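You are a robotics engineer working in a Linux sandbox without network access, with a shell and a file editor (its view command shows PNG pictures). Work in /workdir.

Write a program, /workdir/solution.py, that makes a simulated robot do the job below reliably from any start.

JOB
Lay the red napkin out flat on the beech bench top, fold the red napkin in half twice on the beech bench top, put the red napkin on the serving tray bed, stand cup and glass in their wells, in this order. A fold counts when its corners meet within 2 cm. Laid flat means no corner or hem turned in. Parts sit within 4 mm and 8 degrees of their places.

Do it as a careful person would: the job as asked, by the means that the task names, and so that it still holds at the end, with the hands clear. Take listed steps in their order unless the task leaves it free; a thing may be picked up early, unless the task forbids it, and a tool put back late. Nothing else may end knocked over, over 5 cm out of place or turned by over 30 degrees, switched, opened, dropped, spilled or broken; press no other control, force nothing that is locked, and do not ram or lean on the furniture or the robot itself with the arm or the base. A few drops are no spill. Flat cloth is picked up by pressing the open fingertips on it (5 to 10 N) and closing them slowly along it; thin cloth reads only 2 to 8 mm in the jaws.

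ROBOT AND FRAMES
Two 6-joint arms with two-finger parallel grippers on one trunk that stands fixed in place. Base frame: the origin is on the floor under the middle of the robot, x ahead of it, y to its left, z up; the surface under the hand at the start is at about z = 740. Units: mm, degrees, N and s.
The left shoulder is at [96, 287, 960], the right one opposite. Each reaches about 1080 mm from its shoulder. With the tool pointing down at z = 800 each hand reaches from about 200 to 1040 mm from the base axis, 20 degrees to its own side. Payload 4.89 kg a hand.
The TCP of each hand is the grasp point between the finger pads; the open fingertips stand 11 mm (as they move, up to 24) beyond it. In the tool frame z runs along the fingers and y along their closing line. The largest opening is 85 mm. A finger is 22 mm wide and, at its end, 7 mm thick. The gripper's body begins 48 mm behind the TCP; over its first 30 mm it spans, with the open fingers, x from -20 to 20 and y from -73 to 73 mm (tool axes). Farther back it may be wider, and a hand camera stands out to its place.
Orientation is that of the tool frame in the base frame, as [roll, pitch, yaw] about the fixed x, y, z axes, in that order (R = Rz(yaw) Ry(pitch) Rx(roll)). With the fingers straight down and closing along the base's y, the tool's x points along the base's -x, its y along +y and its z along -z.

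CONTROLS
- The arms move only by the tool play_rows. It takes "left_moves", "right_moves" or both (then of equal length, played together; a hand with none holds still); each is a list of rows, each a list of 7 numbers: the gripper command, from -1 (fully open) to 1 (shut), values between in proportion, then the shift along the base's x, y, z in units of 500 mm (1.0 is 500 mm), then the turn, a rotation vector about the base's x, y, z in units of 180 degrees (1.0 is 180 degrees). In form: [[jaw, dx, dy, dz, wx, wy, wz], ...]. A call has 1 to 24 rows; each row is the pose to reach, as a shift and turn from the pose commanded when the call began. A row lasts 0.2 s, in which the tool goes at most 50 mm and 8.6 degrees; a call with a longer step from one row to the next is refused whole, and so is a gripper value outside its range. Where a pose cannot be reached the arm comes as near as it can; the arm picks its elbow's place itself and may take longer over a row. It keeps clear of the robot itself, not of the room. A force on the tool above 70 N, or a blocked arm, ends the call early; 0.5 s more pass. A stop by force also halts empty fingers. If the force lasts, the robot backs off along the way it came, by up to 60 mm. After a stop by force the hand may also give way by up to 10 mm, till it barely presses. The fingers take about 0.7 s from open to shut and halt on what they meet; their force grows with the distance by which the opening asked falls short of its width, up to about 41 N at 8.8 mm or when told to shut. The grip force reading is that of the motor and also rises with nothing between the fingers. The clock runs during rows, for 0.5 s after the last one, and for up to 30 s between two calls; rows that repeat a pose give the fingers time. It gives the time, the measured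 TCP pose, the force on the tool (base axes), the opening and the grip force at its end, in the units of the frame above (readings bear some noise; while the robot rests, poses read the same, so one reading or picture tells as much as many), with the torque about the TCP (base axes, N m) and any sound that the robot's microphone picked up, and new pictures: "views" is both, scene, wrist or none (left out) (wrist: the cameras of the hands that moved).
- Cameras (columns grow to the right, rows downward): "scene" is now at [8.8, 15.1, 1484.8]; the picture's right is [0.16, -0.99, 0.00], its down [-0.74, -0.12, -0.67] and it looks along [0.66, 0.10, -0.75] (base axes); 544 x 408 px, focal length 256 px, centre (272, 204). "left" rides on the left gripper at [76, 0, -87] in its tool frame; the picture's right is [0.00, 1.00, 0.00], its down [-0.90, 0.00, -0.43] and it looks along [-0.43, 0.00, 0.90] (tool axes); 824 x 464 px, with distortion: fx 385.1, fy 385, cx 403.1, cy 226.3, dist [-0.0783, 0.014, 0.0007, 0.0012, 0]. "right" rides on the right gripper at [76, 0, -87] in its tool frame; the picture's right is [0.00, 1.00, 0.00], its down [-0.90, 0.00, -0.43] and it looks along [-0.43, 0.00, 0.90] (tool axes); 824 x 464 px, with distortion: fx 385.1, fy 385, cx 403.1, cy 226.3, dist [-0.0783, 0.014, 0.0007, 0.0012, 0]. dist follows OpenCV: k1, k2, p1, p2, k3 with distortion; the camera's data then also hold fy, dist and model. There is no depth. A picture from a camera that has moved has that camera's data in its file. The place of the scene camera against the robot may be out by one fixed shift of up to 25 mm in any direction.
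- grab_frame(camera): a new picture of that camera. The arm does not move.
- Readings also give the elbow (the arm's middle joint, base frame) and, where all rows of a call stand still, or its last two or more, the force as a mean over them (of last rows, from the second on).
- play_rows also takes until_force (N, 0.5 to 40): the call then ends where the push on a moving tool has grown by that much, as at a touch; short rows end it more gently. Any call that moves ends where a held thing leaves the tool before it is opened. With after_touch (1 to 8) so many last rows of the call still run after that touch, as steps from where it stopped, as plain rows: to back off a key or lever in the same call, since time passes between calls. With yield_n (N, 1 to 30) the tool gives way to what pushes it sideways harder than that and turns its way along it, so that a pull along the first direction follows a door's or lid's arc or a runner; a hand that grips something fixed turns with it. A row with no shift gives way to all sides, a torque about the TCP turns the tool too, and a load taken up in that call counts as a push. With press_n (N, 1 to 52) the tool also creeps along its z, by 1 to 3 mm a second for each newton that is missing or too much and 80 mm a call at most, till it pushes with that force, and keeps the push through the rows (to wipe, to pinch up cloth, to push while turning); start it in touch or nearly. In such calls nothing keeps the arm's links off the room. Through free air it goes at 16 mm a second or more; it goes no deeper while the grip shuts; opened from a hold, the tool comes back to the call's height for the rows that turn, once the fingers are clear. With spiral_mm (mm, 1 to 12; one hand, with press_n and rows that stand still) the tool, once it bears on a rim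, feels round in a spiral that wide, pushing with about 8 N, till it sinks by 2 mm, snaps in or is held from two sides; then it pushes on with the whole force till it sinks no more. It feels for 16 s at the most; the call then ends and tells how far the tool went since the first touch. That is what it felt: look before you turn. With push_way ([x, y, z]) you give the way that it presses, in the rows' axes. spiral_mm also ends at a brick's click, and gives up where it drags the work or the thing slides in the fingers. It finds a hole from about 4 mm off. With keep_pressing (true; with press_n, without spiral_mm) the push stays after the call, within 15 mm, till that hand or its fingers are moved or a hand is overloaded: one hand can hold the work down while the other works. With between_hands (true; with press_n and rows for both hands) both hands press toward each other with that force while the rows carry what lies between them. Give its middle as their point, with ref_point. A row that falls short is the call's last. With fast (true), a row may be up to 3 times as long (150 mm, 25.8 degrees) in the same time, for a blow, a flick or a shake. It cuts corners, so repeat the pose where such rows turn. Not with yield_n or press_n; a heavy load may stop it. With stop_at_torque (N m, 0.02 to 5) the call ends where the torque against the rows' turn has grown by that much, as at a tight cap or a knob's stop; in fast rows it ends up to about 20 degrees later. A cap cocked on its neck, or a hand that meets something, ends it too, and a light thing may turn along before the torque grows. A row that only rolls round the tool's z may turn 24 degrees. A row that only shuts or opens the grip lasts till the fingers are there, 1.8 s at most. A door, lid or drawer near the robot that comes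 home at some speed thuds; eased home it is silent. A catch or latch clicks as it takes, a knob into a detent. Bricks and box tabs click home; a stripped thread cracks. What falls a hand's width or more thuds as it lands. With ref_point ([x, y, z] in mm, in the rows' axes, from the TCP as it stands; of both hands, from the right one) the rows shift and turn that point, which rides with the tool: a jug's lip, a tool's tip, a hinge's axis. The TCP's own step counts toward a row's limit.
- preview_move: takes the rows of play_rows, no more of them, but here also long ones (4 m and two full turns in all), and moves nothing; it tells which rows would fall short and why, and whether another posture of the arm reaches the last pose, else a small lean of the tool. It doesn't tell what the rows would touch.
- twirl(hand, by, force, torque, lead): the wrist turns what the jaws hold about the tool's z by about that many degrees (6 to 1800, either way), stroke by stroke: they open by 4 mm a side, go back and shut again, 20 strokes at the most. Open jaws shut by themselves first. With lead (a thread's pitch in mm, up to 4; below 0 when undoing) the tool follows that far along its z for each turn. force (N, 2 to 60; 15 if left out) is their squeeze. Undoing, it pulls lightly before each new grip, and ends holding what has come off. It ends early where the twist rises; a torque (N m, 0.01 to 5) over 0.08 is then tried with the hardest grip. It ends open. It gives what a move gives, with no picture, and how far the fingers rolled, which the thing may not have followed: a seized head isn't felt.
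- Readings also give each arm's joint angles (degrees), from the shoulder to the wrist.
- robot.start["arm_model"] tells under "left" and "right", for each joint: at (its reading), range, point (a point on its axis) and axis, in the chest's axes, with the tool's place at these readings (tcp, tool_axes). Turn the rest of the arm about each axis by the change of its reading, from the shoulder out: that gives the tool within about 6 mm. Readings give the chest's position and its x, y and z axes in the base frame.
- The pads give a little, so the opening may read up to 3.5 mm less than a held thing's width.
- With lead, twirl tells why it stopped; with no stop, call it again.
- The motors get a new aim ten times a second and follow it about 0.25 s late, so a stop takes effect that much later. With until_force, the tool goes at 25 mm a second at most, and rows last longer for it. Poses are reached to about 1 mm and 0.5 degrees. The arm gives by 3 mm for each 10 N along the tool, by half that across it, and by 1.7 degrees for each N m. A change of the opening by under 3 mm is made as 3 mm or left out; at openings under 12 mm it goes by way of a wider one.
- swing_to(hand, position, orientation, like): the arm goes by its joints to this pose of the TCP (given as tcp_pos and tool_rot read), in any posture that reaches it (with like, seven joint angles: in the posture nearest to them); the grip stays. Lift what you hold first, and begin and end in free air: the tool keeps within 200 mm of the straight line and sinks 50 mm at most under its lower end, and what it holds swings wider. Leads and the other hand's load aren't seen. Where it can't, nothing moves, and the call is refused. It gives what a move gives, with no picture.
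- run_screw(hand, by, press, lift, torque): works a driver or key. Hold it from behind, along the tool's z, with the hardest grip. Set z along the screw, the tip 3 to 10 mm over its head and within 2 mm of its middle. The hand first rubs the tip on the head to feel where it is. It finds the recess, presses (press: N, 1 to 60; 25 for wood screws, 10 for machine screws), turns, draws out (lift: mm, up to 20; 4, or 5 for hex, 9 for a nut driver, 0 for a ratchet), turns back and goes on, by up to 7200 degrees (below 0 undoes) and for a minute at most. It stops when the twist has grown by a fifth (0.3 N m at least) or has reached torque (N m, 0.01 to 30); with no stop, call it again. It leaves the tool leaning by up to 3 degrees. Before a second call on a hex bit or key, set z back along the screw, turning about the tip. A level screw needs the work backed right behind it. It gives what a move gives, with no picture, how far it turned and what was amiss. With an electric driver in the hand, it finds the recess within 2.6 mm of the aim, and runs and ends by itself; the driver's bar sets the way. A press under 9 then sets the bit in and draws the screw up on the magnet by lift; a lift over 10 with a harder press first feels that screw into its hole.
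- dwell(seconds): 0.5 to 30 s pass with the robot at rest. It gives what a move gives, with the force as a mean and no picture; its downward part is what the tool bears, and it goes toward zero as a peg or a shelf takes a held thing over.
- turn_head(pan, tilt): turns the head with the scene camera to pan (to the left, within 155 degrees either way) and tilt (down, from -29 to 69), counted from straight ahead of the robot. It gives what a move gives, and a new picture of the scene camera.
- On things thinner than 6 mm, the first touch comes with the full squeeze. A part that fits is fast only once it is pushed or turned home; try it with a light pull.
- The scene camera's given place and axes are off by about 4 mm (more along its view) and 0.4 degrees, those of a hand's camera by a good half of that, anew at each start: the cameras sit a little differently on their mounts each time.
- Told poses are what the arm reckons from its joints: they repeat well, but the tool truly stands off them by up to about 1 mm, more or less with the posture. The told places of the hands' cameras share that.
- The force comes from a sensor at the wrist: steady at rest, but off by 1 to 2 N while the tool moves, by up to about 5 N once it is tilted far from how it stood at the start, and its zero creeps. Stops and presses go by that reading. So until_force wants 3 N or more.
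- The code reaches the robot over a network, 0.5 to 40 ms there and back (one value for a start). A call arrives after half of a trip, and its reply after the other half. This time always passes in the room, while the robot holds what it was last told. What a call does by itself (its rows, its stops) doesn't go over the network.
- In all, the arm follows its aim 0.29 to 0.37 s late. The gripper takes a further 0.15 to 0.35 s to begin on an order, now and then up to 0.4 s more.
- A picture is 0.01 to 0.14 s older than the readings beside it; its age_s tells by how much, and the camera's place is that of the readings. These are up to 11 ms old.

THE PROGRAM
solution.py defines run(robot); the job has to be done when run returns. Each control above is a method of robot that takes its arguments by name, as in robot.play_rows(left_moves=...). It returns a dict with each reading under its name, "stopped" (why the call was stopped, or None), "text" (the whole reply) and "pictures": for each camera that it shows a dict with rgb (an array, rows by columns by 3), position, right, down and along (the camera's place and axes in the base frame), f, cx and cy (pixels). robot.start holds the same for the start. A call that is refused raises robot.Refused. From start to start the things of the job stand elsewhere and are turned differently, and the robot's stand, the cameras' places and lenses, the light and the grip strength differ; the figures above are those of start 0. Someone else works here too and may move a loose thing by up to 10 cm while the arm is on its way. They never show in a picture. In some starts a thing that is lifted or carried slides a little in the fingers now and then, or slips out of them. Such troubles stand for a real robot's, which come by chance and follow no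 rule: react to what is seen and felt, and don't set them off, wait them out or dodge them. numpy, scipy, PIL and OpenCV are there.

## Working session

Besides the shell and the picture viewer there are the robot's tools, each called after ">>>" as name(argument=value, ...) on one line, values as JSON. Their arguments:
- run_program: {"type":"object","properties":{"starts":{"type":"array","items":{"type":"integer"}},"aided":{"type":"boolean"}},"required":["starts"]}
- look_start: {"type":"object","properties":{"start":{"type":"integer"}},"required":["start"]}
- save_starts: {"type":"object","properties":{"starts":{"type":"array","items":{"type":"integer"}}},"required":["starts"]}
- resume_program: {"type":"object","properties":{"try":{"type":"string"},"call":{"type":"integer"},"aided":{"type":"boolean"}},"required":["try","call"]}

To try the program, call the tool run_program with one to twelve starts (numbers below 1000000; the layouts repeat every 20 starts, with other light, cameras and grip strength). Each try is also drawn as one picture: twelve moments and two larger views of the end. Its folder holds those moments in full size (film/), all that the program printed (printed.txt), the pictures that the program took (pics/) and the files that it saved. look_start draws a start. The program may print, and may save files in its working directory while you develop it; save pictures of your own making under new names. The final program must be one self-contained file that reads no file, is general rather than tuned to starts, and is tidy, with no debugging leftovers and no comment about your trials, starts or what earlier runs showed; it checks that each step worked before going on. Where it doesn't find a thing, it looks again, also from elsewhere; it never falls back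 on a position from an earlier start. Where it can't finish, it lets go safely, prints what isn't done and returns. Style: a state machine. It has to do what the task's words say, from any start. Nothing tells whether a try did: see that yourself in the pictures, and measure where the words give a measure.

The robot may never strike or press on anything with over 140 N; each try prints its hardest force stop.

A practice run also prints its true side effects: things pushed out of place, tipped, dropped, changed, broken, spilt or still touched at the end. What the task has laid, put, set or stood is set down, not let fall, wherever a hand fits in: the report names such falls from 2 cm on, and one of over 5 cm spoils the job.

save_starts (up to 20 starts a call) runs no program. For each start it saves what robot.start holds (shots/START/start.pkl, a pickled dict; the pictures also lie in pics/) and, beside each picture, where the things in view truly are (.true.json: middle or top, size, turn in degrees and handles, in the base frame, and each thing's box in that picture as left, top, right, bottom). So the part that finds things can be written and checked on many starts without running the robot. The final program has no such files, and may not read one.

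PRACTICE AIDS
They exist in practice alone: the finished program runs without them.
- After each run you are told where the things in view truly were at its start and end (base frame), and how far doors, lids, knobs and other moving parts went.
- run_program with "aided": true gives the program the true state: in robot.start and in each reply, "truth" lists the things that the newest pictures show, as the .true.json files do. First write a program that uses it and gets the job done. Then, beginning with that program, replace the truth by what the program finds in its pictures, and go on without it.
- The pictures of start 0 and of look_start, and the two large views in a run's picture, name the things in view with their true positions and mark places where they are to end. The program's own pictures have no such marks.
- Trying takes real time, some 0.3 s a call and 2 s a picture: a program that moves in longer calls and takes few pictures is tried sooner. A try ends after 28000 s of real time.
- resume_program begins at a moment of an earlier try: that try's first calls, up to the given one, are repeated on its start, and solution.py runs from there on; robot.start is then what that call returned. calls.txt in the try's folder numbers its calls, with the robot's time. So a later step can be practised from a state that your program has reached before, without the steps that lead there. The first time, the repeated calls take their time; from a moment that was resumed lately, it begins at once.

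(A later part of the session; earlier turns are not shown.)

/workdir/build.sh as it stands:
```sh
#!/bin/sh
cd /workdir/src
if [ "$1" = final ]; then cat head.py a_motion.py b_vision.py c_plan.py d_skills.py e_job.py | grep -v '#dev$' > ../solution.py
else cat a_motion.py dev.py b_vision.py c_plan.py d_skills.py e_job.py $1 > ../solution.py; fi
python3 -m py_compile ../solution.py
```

```bash
cd /workdir; ls; ls src dev; wc -l src/*.py; cat src/build.sh
```

```text
__pycache__
build.sh
dev
pics
runs
shots
solution.py
src
src_bak1
src_bak2
start0
dev:
a.txt
b.txt
cat.py
dm.py
e1.py
e10.py
e11.py
e2.py
e3.py
e4.py
e5.py
e6.py
e7.py
e8.py
e9.py
ed.py
geo.py
hp.py
lg.sh
lib0.py
m.png
m1.png
m2.png
mont.py
nap.png
o1.txt
o2.txt
pm.py
pp.py
q
q.py
scene0.png
scene1.png
sm.py
sn.py
t1.py
t10.py
t11.py
t2.py
t3.py
t4.py
t5.py
t6.py
t7.py
t8.py
t9.py
vt.py

src:
a_motion.py
b_vision.py
c_plan.py
d_skills.py
dev.py
e_job.py
x_base.py
x_c1.py
x_common.py
x_e1.py
x_e2.py
x_e3.py
x_e4.py
x_e5.py
x_e6.py
x_f1.py
x_f2.py
x_f3.py
x_f4.py
x_f5.py
x_f6.py
x_g1.py
x_g2.py
x_g3.py
x_h.py
x_i1.py
x_k.py
x_k1.py
x_k2.py
x_m1.py
x_p1.py
x_p2.py
x_r.py
x_s1.py
x_z1.py
   339 src/a_motion.py
   427 src/b_vision.py
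   216 src/c_plan.py
   360 src/d_skills.py
    29 src/dev.py
   351 src/e_job.py
    52 src/x_base.py
    21 src/x_c1.py
    34 src/x_common.py
     5 src/x_e1.py
    27 src/x_e2.py
     6 src/x_e3.py
    13 src/x_e4.py
     8 src/x_e5.py
    12 src/x_e6.py
    17 src/x_f1.py
    11 src/x_f2.py
     8 src/x_f3.py
    19 src/x_f4.py
     4 src/x_f5.py
    18 src/x_f6.py
    17 src/x_g1.py
    16 src/x_g2.py
    15 src/x_g3.py
    44 src/x_h.py
    17 src/x_i1.py
    42 src/x_k.py
     2 src/x_k1.py
     2 src/x_k2.py
    36 src/x_m1.py
    15 src/x_p1.py
    15 src/x_p2.py
    58 src/x_r.py
    21 src/x_s1.py
    21 src/x_z1.py
  2298 totalcat: src/build.sh: No such file or directory
```

```bash
cd /workdir/src; cat a_motion.py b_vision.py
```

```text
import collections
import contextlib
import itertools

import cv2
import numpy as np
from scipy import ndimage, optimize
from scipy.spatial.distance import cdist
from scipy.spatial.transform import Rotation

HANDS = ("left", "right")
SIDE = {"left": 1, "right": -1}
BENCH_Z = 740.0
TIP = 24.0          # from the TCP to the ends of the shut fingers
OPEN = 85.0
NAPKIN = 350.0      # the length of its hems
HOVER = 60.0        # from where the fingers come down on cloth
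UP = np.array([0.0, 0.0, 1.0])


class Setback(Exception):
    """A step did not work; the state machine looks again and decides anew."""


class Missed(Setback):
    """A pinch came up empty and has been opened again."""


# ------------------------------------------------------------------ geometry

def unit(v):
    v = np.asarray(v, float)
    return v / max(np.linalg.norm(v), 1e-9)


def norm(v):
    return float(np.linalg.norm(v))


def bearing(v):
    return float(np.degrees(np.arctan2(v[1], v[0])))


def heading(degrees):
    return np.array([np.cos(np.radians(degrees)), np.sin(np.radians(degrees))])


def left_of(v):
    return np.array([-v[1], v[0]])


def wrap(degrees, period=360.0):
    return (degrees + period / 2) % period - period / 2


def other(hand):
    return HANDS[hand == "left"]


def pose(xy, height, yaw, lean=(0.0, 0.0)):
    """A hand's pose: where the shut fingertips are (height over the bench), the way its
    camera faces (the jaws close across it), and the degrees the fingertips swing along x and y."""
    return np.array([xy[0], xy[1], BENCH_Z + height, yaw, lean[0], lean[1]], float)


def shifted(p, xy=(0.0, 0.0), up=0.0):
    return p + [xy[0], xy[1], up, 0, 0, 0]


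def at_height(p, height):
    return shifted(p, up=BENCH_Z + height - p[2])


def height_of(p):
    return p[2] - BENCH_Z


def middle_of(poses):
    return np.mean([p[:2] for p in poses.values()], axis=0)


def turned(v, degrees):
    c, s = heading(degrees)
    return c * v + s * left_of(v)


def tool_axes(p):
    c, s = heading(p[3])
    upright = np.array([[-c, -s, 0.0], [-s, c, 0.0], [0.0, 0.0, -1.0]])
    return cv2.Rodrigues(np.radians([p[5], -p[4], 0.0]))[0] @ upright


# ------------------------------------------------------------------ the arms' shape

class Arm:
    """Where the links of one arm stand for a pose of its hand."""
    UPPER, FORE, OFFSET, WRIST, TOOL = 425.0, 392.0, 134.0, 100.0, 242.0
    SILL_Z, SILL_DEPTH = 960.0, 65.0
    walls = np.array([np.inf, np.inf])      # behind the bench and to its left, once it has been seen

    def __init__(self, hand, p):
        self.side, self.p, self.axes = SIDE[hand], p, tool_axes(p)
        self.base = self.base_of(hand)
        z = self.axes[:, 2]
        self.wrist = p[:3] - (TIP + self.TOOL) * z
        out = (self.wrist - self.base)[:2]
        self.azimuth = bearing(out) + self.side * np.degrees(
            np.arcsin(min(1.0, self.OFFSET / norm(out))))
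        c, s = heading(self.azimuth)
        self.ahead, self.across = np.array([c, s, 0.0]), np.array([-s, c, 0.0])
        self.knuckle = unit([-z[2] * c, -z[2] * s, z[0] * c + z[1] * s])
        end = self.wrist - self.WRIST * self.knuckle - self.base
        self.span = np.array([end @ self.ahead, end[2]])
        roll = bearing([-self.axes[:, 0] @ self.knuckle, self.axes[:, 1] @ -self.knuckle])
        self.roll = p[3] - self.azimuth + wrap(roll - p[3] + self.azimuth)

    @staticmethod
    def base_of(hand):
        return np.array([60.0, 420.0 * SIDE[hand], 960.0])

    def spare_reach(self):
        return min(self.UPPER + self.FORE - 8 - norm(self.span), self.span[0] - 170)

    def is_possible(self):
        x, y, z = self.axes[2]
        lowest = min(80 * x - 125 * z - 20 * abs(y) - 32, -80 * z - 52 * abs(y) - 20)
        return (self.spare_reach() >= 0 and abs(self.roll) <= 171 and height_of(self.p) + lowest > 16
                and self.clears_walls())

    def clears_walls(self):
        if np.all(self.wrist[:2] < self.walls - 330):
            return True
        centres, radii = self.spheres()
        room = self.walls - centres[:, :2] - radii[:, None]
        room[np.abs(centres[:, 2] - self.SILL_Z) < radii + 45, 1] -= self.SILL_DEPTH
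        return room.min() > 15

    def spheres(self):
        """Centres and radii of balls that together cover the forearm, wrist, gripper and camera."""
        x, y, z = self.axes.T
        d = min(norm(self.span), self.UPPER + self.FORE)
        rise = bearing(self.span) + np.degrees(np.arccos(np.clip(
            (d * d + self.UPPER ** 2 - self.FORE ** 2) / (2 * d * self.UPPER), -1, 1)))
        c, s = heading(rise)
        elbow = self.base + self.UPPER * (c * self.ahead + s * UP)
        inward = -self.side * self.across
        end = self.base + self.span[0] * self.ahead + self.span[1] * UP
        joint, tip = end + self.OFFSET * inward, self.p[:3]
        rods = [(elbow, elbow + 150 * inward, 60, 4), (elbow, end, 46, 10),
                (end - 25 * inward, joint, 44, 5), (joint - 25 * self.knuckle, self.wrist, 44, 4),
                (self.wrist - 25 * z, tip - 115 * z, 44, 6),
                (tip - 80 * z - 52 * y, tip - 80 * z + 52 * y, 24, 4),
                (tip - 40 * z - 35 * y, tip - 40 * z + 35 * y, 18, 3),
                (tip - 125 * z + 80 * x - 20 * y, tip - 125 * z + 80 * x + 20 * y, 32, 2)]
        centres = [a + (b - a) * np.linspace(0, 1, n)[:, None] for a, b, _, n in rods]
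        return np.vstack(centres), np.concatenate([[r] * n for _, _, r, n in rods])


def clearance(left, right):
    (a, ra), (b, rb) = Arm("left", left).spheres(), Arm("right", right).spheres()
    return float((cdist(a, b) - ra[:, None] - rb).min())


def room_beside(hand, p, poses):
    """The clearance between the arms with this hand at p and the other one where poses has it."""
    return clearance(**{**poses, hand: p})


def within_reach(hand, p, most=40.0):
    """The pose itself, or with the fingers swung as far as the arm needs to get there and keep off the wall."""
    swings = np.arange(0.0, most + 1, 4.0)[:, None]
    out = p[:2] - Arm.base_of(hand)[:2]
    reaching = p + swings * np.r_[0, 0, 0, 0, unit(out) * np.sign(norm(out) - 500)]
    p = next((q for q in reaching if Arm(hand, q).spare_reach() >= 6), p)
    return next((q for q in p + swings * [0, 0, 0, 0, 0, 1] if Arm(hand, q).clears_walls()), p)


def nearest_yaw(hand, p, period=360.0, prefer=None):
    """The same grip, turned by whole periods so that the wrist stays within its range."""
    middle = Arm(hand, p).azimuth
    yaws = [y for y in p[3] + period * np.arange(-8, 9) if abs(y - middle) <= 162]
    prefer = middle if prefer is None else prefer
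    q = p.copy()
    q[3] = min(yaws, key=lambda y: abs(y - prefer)) if yaws else middle + wrap(p[3] - middle)
    return q


def looking_down(xy, height, yaw, back=12.0):
    """The pose that holds the hand's camera at this height over xy, with the fingers swung back out of its view."""
    p = pose(xy, height, yaw, -back * heading(yaw))
    p[:3] -= tool_axes(p) @ [76.0, 0.0, -87.0 - TIP]
    return p


# ------------------------------------------------------------------ moving

class Hands:
    """Moves both hands along straight legs, after checking reach and the room between the arms."""
    ROOM, TRAVEL_HEIGHT = 15.0, 120.0
    REST = {h: pose((430, 480 * SIDE[h]), 320, 0) for h in HANDS}

    def __init__(self, robot):
        self.robot, self.reading = robot, dict(robot.start)
        self.jaw = {h: min(self.gap(h), OPEN) if self.gap(h) > 12 else 0.0 for h in HANDS}
        self.holding = {h: None for h in HANDS}
        self.mounting = {h: np.zeros(4) for h in HANDS}

    def call(self, control, **arguments):
        try:
            reply = getattr(self.robot, control)(**arguments)
        except self.robot.Refused as refusal:
            raise Setback(f"refused: {refusal}") from None
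        self.reading.update(reply)
        return reply

    def gap(self, hand):
        return self.reading[hand + "_finger_gap"]

    def force(self, hand):
        return np.array(self.reading[hand + "_force"], float)

    def pose(self, hand):
        axes = Rotation.from_euler("xyz", self.reading[hand + "_tool_rot"], degrees=True).as_matrix()
        z = axes[:, 2]
        lean = unit(z[:2]) * np.degrees(np.arccos(np.clip(-z[2], -1, 1)))
        upright = cv2.Rodrigues(np.radians([-lean[1], lean[0], 0.0]))[0] @ axes
        p = np.r_[self.reading[hand + "_tcp_pos"] + TIP * z, bearing(-upright[:, 0]), lean]
        arm = Arm(hand, p)
        p[3] += wrap(arm.roll) - arm.roll
        return p

    def poses(self):
        return {h: self.pose(h) for h in HANDS}

    def picture(self, hand):
        picture = Picture(self.call("grab_frame", camera=hand)["pictures"][hand], self.mounting[hand])
        picture.hide_fingers(self.gap(hand))
        picture.hide_arm(Arm(other(hand), self.pose(other(hand))))
        return picture

    @staticmethod
    def rows(start, ways, step):
        """For each hand the poses, row by row, that lead from start through its waypoints."""
        rows, last = {h: [] for h in ways}, dict(start)
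        for goals in zip(*ways.values()):
            changes = {h: goal - last[h] for h, goal in zip(ways, goals)}
            count = int(np.ceil(max(max((norm(c[:3]) + 0.42 * norm(c[4:])) / step,
                                        (abs(c[3]) + norm(c[4:])) / 7.5, 1) for c in changes.values())))
            for h, change in changes.items():
                rows[h] += [last[h] + change * k / count for k in range(1, count + 1)]
                last[h] = rows[h][-1]
        return rows

    @classmethod
    def is_free(cls, start, ways, step=45.0):
        rows = cls.rows(start, ways, step)
        least = min(cls.ROOM, clearance(start["left"], start["right"]) - 1)
        for poses in zip(*rows.values()):
            now = {**start, **dict(zip(rows, poses))}
            if not all(norm(now[h] - start[h]) < 25 or Arm(h, now[h]).is_possible() for h in rows):
                return False
            if clearance(now["left"], now["right"]) < least:
                return False
        return True

    def play(self, rows, gaps, **options):
        """Plays rows of poses and openings; tells whether a touch ended them."""
        total = len(next(iter(rows.values())))
        for first in range(0, total, 24):
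            moves = {}
            for h in rows:
                now = self.pose(h)
                axes = tool_axes(now)
                moves[h + "_moves"] = []
                for p, gap in zip(rows[h][first:first + 24], gaps[h][first:first + 24]):
                    goal = tool_axes(p)
                    shift = (p[:3] - TIP * goal[:, 2]) - (now[:3] - TIP * axes[:, 2])
                    turn = Rotation.from_matrix(goal @ axes.T).as_rotvec()
                    moves[h + "_moves"].append([1 - 2 * gap / OPEN, *shift / 500, *turn / np.pi])
                    self.jaw[h] = gap
            reply = self.call("play_rows", **moves, **options)
            if reply["stopped"] and "until_force" in options:
                return True
            if reply["stopped"]:
                raise Setback(f"stopped: {reply['stopped']}")
            if any(norm(self.pose(h)[:2] - rows[h][:first + 24][-1][:2]) > 15 for h in rows):
                raise Setback("a hand fell short of its aim")
        return False

    def move(self, ways, step=42.0, gap=None, short=False, **options):
        """Takes each hand named in ways through its list of poses; a short move up or down is always made."""
        start = self.poses()
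        if not short and not self.is_free(start, ways):
            log('NOT FREE', start, ways)  #dev
            raise Setback("the way is out of reach or too near the other arm")
        rows = self.rows(start, ways, step)
        gaps = {h: [self.jaw[h] if gap is None else gap] * len(rows[h]) for h in rows}
        return self.play(rows, gaps, **options)

    def overhead(self, hand, first, last, bend):
        """Up, across and down; with a bend, the arm swings round at its first or its last reach."""
        ends = [at_height(p, max(height_of(p), self.TRAVEL_HEIGHT)) for p in (first, last)]
        if bend is not None:
            base, via = Arm.base_of(hand)[:2], np.mean(ends, axis=0)
            via[:2] = base + norm(ends[bend][:2] - base) * unit(ends[1 - bend][:2] - base)
            ends.insert(1, via)
        return [within_reach(hand, p) for p in ends] + [last]

    def route(self, goals, start=None):
        """The moves that take empty hands to their goals, high over the bench; None if there are none."""
        start = start or self.poses()
        idle = {h: self.REST[h] for h in HANDS if h not in goals and not self.holding[h]}
        rests = {h: self.REST[h] for h in goals}
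        singly = [{h: goal} for h, goal in goals.items()]
        orders = [[goals], [{**goals, **idle}], [idle, goals], singly, singly[::-1],
                  [{**rests, **idle}, goals], [rests, *singly], [rests, *singly[::-1]]]
        for bend, order in itertools.product((None, 0, 1), orders):
            now, moves = dict(start), []
            for stage in filter(None, order):
                moves.append({h: self.overhead(h, now[h], goal, bend) for h, goal in stage.items()})
                if not self.is_free(now, moves[-1]):
                    break
                now.update(stage)
            else:
                return moves
        return None

    def travel(self, goals, gap=OPEN):
        moves = self.route(goals)
        if moves is None:
            log('NO ROUTE', self.poses(), goals)  #dev
            raise Setback("no free way for the hands")
        for ways in moves:
            self.move(ways, step=48.0, gap=gap)

    def grip(self, hands, openings, **options):
        """Runs the jaws through these openings where the hands stand."""
        return self.play({h: [self.pose(h)] * len(openings) for h in hands},
                         {h: list(openings) for h in hands}, **options)


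# ------------------------------------------------------------------ pictures and maps

# Mixtures of the logarithms of red, green and blue; all but the first ignore the light's strength.
GREY, TAN, WARM, ORANGE, RED = np.float32([[0.3, 0.4, 0.3], [1, -1, 0], [1, 0, -1], [0, 1, -1], [1, -2, 1]])


class Grid:
    """A level raster over the bench; rows run along x and columns along y."""

    def __init__(self, low, high, cell):
        self.low, self.cell = np.asarray(low, float), cell
        self.shape = tuple(np.ceil((np.asarray(high) - self.low) / cell).astype(int))

    @classmethod
    def around(cls, xy, half, cell):
        return cls(np.asarray(xy[:2]) - half, np.asarray(xy[:2]) + half, cell)

    def xy(self, index):
        return self.low + np.asarray(index, float) * self.cell

    def points(self):
        return self.xy(np.moveaxis(np.indices(self.shape), 0, -1))

    def sample(self, image, xy, outside=0.0):
        index = np.moveaxis((np.asarray(xy) - self.low) / self.cell, -1, 0)
< truncated lines 367-480 >
...hich the tan colour lasts."""

    def __init__(self, pictures):
        grid = Grid((160, -760), (1320, 1100), 4.0)
        view = Map(pictures, grid, 0.0)
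        xs, ys = grid.points()[:, 0, 0], grid.points()[0, :, 1]
        tan = view.mix(TAN) * (view.mix(RED) < 0.25)

        def ends(places, band, inside):
            middle = np.searchsorted(places, inside)
            for way in (-1, 1):
                part = band[middle::way]
                drop = np.argmax(np.r_[np.median(part[:-5] - part[5:], axis=1) > 0.07, True])
                yield places[middle] + way * grid.cell * (drop + 3.5)

        near, far = ends(xs, (tan + 0.25 * view.mix(GREY))[:, (ys > -280) & (ys < 680)], 740)
        right, left = ends(ys, tan[(xs > near + 20) & (xs < near + 600)].T, 100)
        self.low, self.high = np.array([near, right]), np.array([far, left])
        if np.any(self.high - self.low < (500, 900)):
            raise Setback("the bench top was not made out")

    def depth(self, xy):
        return np.minimum(xy - self.low, self.high - xy).min(-1)

    def grid(self, cell):
        return Grid(self.low, self.high, cell)


class Tray:
    """The serving tray; its first axis points from the bed to the wells."""
    HALF, HEIGHT, FLOOR, BED = np.array([165.0, 125.0]), 14.0, 6.0, (-42.0, 0.0)
    LABELS = ((84.0, 58.0), (84.0, -58.0))

    def __init__(self, centre, yaw):
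        self.centre, self.yaw = np.array(centre, float), yaw
        self.axes = np.array([heading(yaw), heading(yaw + 90)])

    def at(self, local):
        return self.centre + np.asarray(local) @ self.axes

    def distance(self, xy):
        beyond = np.abs((xy - self.centre) @ self.axes.T) - self.HALF
        return np.linalg.norm(np.maximum(beyond, 0), axis=-1) + np.minimum(beyond.max(-1), 0)

    @classmethod
    def find(cls, pictures, bench):
        """Fits a rectangle that is darker inside along all its border, with lettering at one end."""
        grid = bench.grid(4.0)
        view = Map(pictures, grid, cls.HEIGHT)
        slopes = np.float32([view.blend(lambda logs, seen: np.gradient(logs @ GREY, axis=k)) for k in (0, 1)])
        slopes /= np.hypot(np.hypot(*slopes), 0.1)
        lettering = grid.blur(np.clip(view.contrast(5), 0, 0.4), 8)
        stencil, guesses = Grid.around((0, 0), 222, 4.0).points() + 2, []
        for yaw in range(0, 180, 2):
            distance = cls((0, 0), yaw).distance(stencil)
            border = np.exp(-(distance / 5) ** 2)
            score = sum(cv2.filter2D(slope, -1, np.float32(normal * border / border.sum() / grid.cell),
                                     borderType=cv2.BORDER_CONSTANT)
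                        for slope, normal in zip(slopes, np.gradient(distance)))
            for tray in (cls(grid.peak(score), yaw), cls(grid.peak(score), yaw + 180)):
                guesses.append((score.max() + 2 * grid.sample(lettering, tray.at(cls.LABELS)).min(), tray))
        score, tray = max(guesses, key=lambda guess: guess[0])
        log('  tray score', round(score, 2), max(g[0] for g in guesses if abs(wrap(g[1].yaw - tray.yaw)) > 20).round(2))  #dev
        if score < 0.3:
            raise Setback("the tray was not found")
        return tray


def trace_circle(grid, image, radius, near, within, gain=None, strict=True):
    """The centre of the circle along which the image, or the given function of its outward slope,
    is greatest; None if too little of it is round."""
    rays = heading(np.arange(0, 360, 5.0)).T
    radii = radius + np.arange(-4, 4.1, 0.25)

    def response(centres, radii):
        points = centres[..., None, None, :] + rays[:, None] * radii[:, None]
        if gain is None:
            return grid.sample(image, points)
        outward = rays[:, None] * 0.75
        return gain(grid.sample(image, points + outward) - grid.sample(image, points - outward))

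    centres = Grid.around(near, within, 1.0).points().reshape(-1, 2)
    scores = np.sqrt(np.maximum(response(centres, np.array([radius])), 0)).mean((1, 2))
    centre = centres[np.argmax(scores)]
    found = radii[np.argmax(response(centre, radii), axis=1)]
    terms = np.c_[rays, np.ones(len(rays))]
    fit = optimize.least_squares(lambda q: terms @ q - found, [0, 0, radius], loss="cauchy", f_scale=0.4)
    log('  circle', radius, fit.x.round(2), 'round', np.mean(np.abs(fit.fun) < 0.9).round(2))  #dev
    if np.mean(np.abs(fit.fun) < 0.9) > (0.55 if strict else 0.35) and abs(fit.x[2] - radius) < (2 if strict else 4):
        return centre + fit.x[:2]
    return None


class Vessel:
    """The cup or the glass: its rim, its well in the tray and where it was seen last."""

    def __init__(self, name, radius, height, well, well_radius):
        self.name, self.radius, self.height = name, radius, height
        self.well, self.well_radius = well, well_radius
        self.xy, self.handle, self.floor = None, None, 0.0
        self.parked = self.served = False

    def trace_well(self, picture, near):
        grid = Grid.around(near, 65, 0.5)
        grey = grid.blur(Map([picture], grid, Tray.HEIGHT).mix(GREY), 0.5)
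        return trace_circle(grid, grey, self.well_radius, near, 28, lambda slope: slope)


class Cup(Vessel):
    def __init__(self):
        super().__init__("cup", 28.0, 55.0, (119.0, 58.0), 19.2)

    def search(self, pictures, grid, allowed):
        orange = grid.blur(np.minimum(Map(pictures, grid, 0.8 * self.height).mix(ORANGE), 1.0), 16)
        orange = (orange - np.median(orange)) * allowed
        return grid.peak(orange) if orange.max() > 0.15 else None

    def trace(self, picture, near, strict=True):
        grid = Grid.around(near, 80, 0.5)
        view = Map([picture], grid, self.floor + self.height)
        tints = [grid.blur(view.mix(amounts), 0.5) for amounts in (TAN, ORANGE)]
        orange = np.minimum(np.hypot(*[tint - np.median(tint[view.seen]) for tint in tints]), 0.35)
        centre = trace_circle(grid, orange, self.radius, near, 27, lambda slope: -slope, strict)
        if strict and centre is not None:
            angles = np.arange(0, 360, 3.0)
            spokes = centre + heading(angles).T[:, None] * np.arange(32, 44)[:, None]
            self.handle = angles[np.argmax(grid.sample(orange, spokes).mean(1))]
        return centre


class Glass(Vessel):
    def __init__(self):
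        super().__init__("glass", 24.3, 76.0, (119.0, -58.0), 23.5)

    def search(self, pictures, grid, allowed):
        """A dark ring that is dark in each of its eighths."""
        lines = grid.blur(np.minimum(Map(pictures, grid, self.height).dark_lines(), 0.5), 1.5)
        stencil = Grid.around((0, 0), 20.5 * grid.cell, grid.cell).points() + grid.cell / 2
        ring = np.abs(np.linalg.norm(stencil, axis=-1) - self.radius) < 1.5
        eighth = np.floor(np.arctan2(stencil[..., 1], stencil[..., 0]) * 4 / np.pi) % 8
        arcs = [np.float32(ring & (eighth == k)) for k in range(8)]
        score = np.sort([cv2.filter2D(lines, -1, arc / arc.sum()) for arc in arcs], axis=0)[1] * allowed
        log('  glass score', score.max().round(3), (score * (np.linalg.norm(grid.points() - grid.peak(score), axis=-1) > 60)).max().round(3))  #dev
        return grid.peak(score) if score.max() > 0.07 else None

    def trace(self, picture, near, strict=True):
        grid = Grid.around(near, 65, 0.5)
        lines = grid.blur(Map([picture], grid, self.floor + self.height).dark_lines(), 0.7)
        return trace_circle(grid, lines, self.radius, near, 27, strict=strict)


# ------------------------------------------------------------------ the napkin

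class Cloth:
    """The napkin's outline: what is red, with the white stripes that adjoin it."""

    def __init__(self, pictures, bench, grid, height=2.0):
        self.grid = grid
        view = Map(pictures, grid, height)
        self.on_bench = bench.depth(grid.points()) > 3
        self.seen = view.seen & self.on_bench
        self.red = view.mix(RED) > 0.45
        mask = grid.morph(view.blend(self.likeness) > 0.5, cv2.MORPH_CLOSE, 2) & self.seen
        mask = grid.morph(ndimage.binary_fill_holes(mask), cv2.MORPH_OPEN, 1)
        labels, count = ndimage.label(mask)
        reds = ndimage.sum(self.red, labels, range(1, count + 1))
        if not count or reds.max() * grid.cell ** 2 < 1500:
            raise Setback("the napkin is not in view")
        self.mask = labels == 1 + np.argmax(reds)
        self.area, self.outline = grid.area(self.mask), grid.outline(self.mask)
        self.centre = grid.points()[self.mask].mean(0)

    def likeness(self, logs, seen):
        """0 on the ground and 1 on the cloth."""
        grid, seen = self.grid, seen & self.on_bench
        red = grid.morph((logs @ RED > 0.45) & seen, cv2.MORPH_OPEN, 3)
        if not red.any():
            return np.zeros(grid.shape)
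        away = grid.depth(~red, border=False)
        ground = seen & (away > 18)
        ground &= ~grid.morph(logs @ ORANGE > np.median(logs[ground] @ ORANGE) + 0.25, cv2.MORPH_DILATE, 5)
        base = grid.spread(logs @ RED, ground, 25)
        reddish = (logs @ RED - base) / np.maximum(grid.spread(logs @ RED, red, 15) - base, 0.5)
        pale = (grid.spread(logs @ WARM, ground, 25) - logs @ WARM) / 0.36
        bright = (logs[..., 2] - grid.spread(logs[..., 2], red, 15)) / 0.8
        on_dark = grid.spread(logs[..., 1], ground, 25) < grid.spread(logs[..., 1], red, 15) + 0.35
        white = np.where(on_dark, bright - 0.15, np.minimum(pale, bright))
        return (np.clip(1.25 * reddish - 0.125, 0, 1) + np.clip(1.25 * white - 0.125, 0, 1)) * (away < 20)

    def unseen_edge(self):
        """The points of the outline beyond which the napkin may go on out of view."""
        blind = self.grid.morph(self.on_bench & ~self.seen, cv2.MORPH_DILATE, 5)
        return self.outline[self.grid.sample(np.float32(blind), self.outline, outside=1.0) > 0.5]

    def share_near(self, xy, radius):
        return self.grid.sample(self.grid.blur(self.mask, radius / 2), xy)

    def outward(self, xy, radius=40.0):
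        """The direction in which the cloth ends at this point of its outline."""
        points = self.grid.points()[self.mask]
        return unit(xy - points[np.linalg.norm(points - xy, axis=1) < radius].mean(0))

    def border(self, xy, inward):
        """Where the line through xy in this direction first meets the cloth, as the mean over a finger's width."""
        line = xy + np.arange(-250, 250, 0.5)[:, None] * inward
        lines = line + np.arange(-10, 11, 2.5)[:, None, None] * left_of(inward)
        inside = self.grid.sample(np.float32(self.mask), lines) > 0.5
        firsts = inside.argmax(1)[inside.any(1)]
        return line[int(np.median(firsts))] if len(firsts) else xy

    def tips(self):
        """The outline's points, the likeliest corners first: those that are sharp and stand out beside a notch."""
        hull = cv2.convexHull(np.float32(self.outline))
        notches = np.array([cv2.pointPolygonTest(hull, point.tolist(), True) for point in self.outline])
        standing_out = (notches * (cdist(self.outline, self.outline) < 60)).max(1)
        tips = []
        for point in self.outline[np.argsort(self.share_near(self.outline, 30) - standing_out / 200)]:
            if all(norm(point - tip) > 50 for tip in tips):
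                tips.append(point)
        return tips

    def beside(self, tip, distance):
        """The two points of the outline that lie this far to either side of a tip."""
        ring = np.roll(self.outline, -np.argmin(np.linalg.norm(self.outline - tip, axis=1)), axis=0)
        far = np.flatnonzero(np.linalg.norm(ring - tip, axis=1) > distance)
        return [ring[far[0]], ring[far[-1]]] if len(far) else []

    def has_moved_in(self, picture):
        """Whether this picture's red matches the napkin's clearly better some way off than in place."""
        view = Map([picture], self.grid, 2.0)
        seen = view.seen & self.on_bench
        now = np.float32(np.where(view.mix(RED) > 0.45, 1, -1) * seen)
        reach = int(110 / self.grid.cell)
        before = np.pad(np.float32(np.where(self.red & self.mask, 1, -1)), reach, constant_values=-1)
        agreement = cv2.matchTemplate(before, now, cv2.TM_CCORR) * self.grid.cell ** 2 / 2
        near = int(6 / self.grid.cell)
        in_place = agreement[reach - near:reach + near + 1, reach - near:reach + near + 1].max()
        log('  gain', round(agreement.max() - in_place), 'wrong', round(self.grid.area(seen) / 2 - in_place))  #dev
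        return agreement.max() - in_place > 1500


class Quad:
    """An outline taken as four sides; side k runs anticlockwise from corner k to the next."""

    def __init__(self, cloth):
        outline = cloth.outline
        if cv2.contourArea(np.float32(outline), oriented=True) < 0:
            outline = outline[::-1]
        yaw = cv2.minAreaRect(np.float32(outline))[2]
        ends = [np.argmax(outline @ heading(yaw + 45 + 90 * k)) for k in range(4)]
        self.tips = outline[ends]
        self.edges = [outline[(a + np.arange((b - a) % len(outline) + 1)) % len(outline)]
                      for a, b in zip(ends, np.roll(ends, -1))]
        self.corners = np.array([self.meeting(k) for k in range(4)])
        self.bluntness = cdist(self.corners, outline).min(1)
        self.sides = np.linalg.norm(np.roll(self.corners, -1, 0) - self.corners, axis=1)
        self.diagonals = np.linalg.norm(self.corners[:2] - self.corners[2:], axis=1)
        middles = [edge[len(edge) // 7:len(edge) - len(edge) // 7] for edge in self.edges]
        self.dents = np.array([((edge - self.corners[k]) @ left_of(self.along(k))).max()
                               for k, edge in enumerate(middles)])
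        self.area, self.centre = cloth.area, self.corners.mean(0)

    def meeting(self, k):
        """Where the sides would meet if they ran on straight to this corner."""
        normals, offsets = [], []
        for edge in (self.edges[k - 1], self.edges[k]):
            distance = np.linalg.norm(edge - self.tips[k], axis=1)
            points = edge[(distance > 12) & (distance < 70)]
            if len(points) < 10:
                return self.tips[k]
            line = cv2.fitLine(np.float32(points), cv2.DIST_FAIR, 0, 0.01, 0.01).ravel()
            normals.append(left_of(line[:2]))
            offsets.append(normals[-1] @ line[2:])
        return np.linalg.solve(normals, offsets) if abs(np.linalg.det(normals)) > 0.4 else self.tips[k]

    def corner(self, k):
        return self.corners[k % 4]

    def along(self, k):
        return unit(self.corner(k + 1) - self.corner(k))

    def on_side(self, k, share=0.5):
        """The outline's point across from this share of the way along a side."""
        aim = self.corner(k) + share * (self.corner(k + 1) - self.corner(k))
        edge, inward = self.edges[k % 4] - aim, left_of(self.along(k))
        near = np.argsort(np.abs(edge @ self.along(k)))[:15]
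        return aim + inward * np.median(edge[near] @ inward)
```

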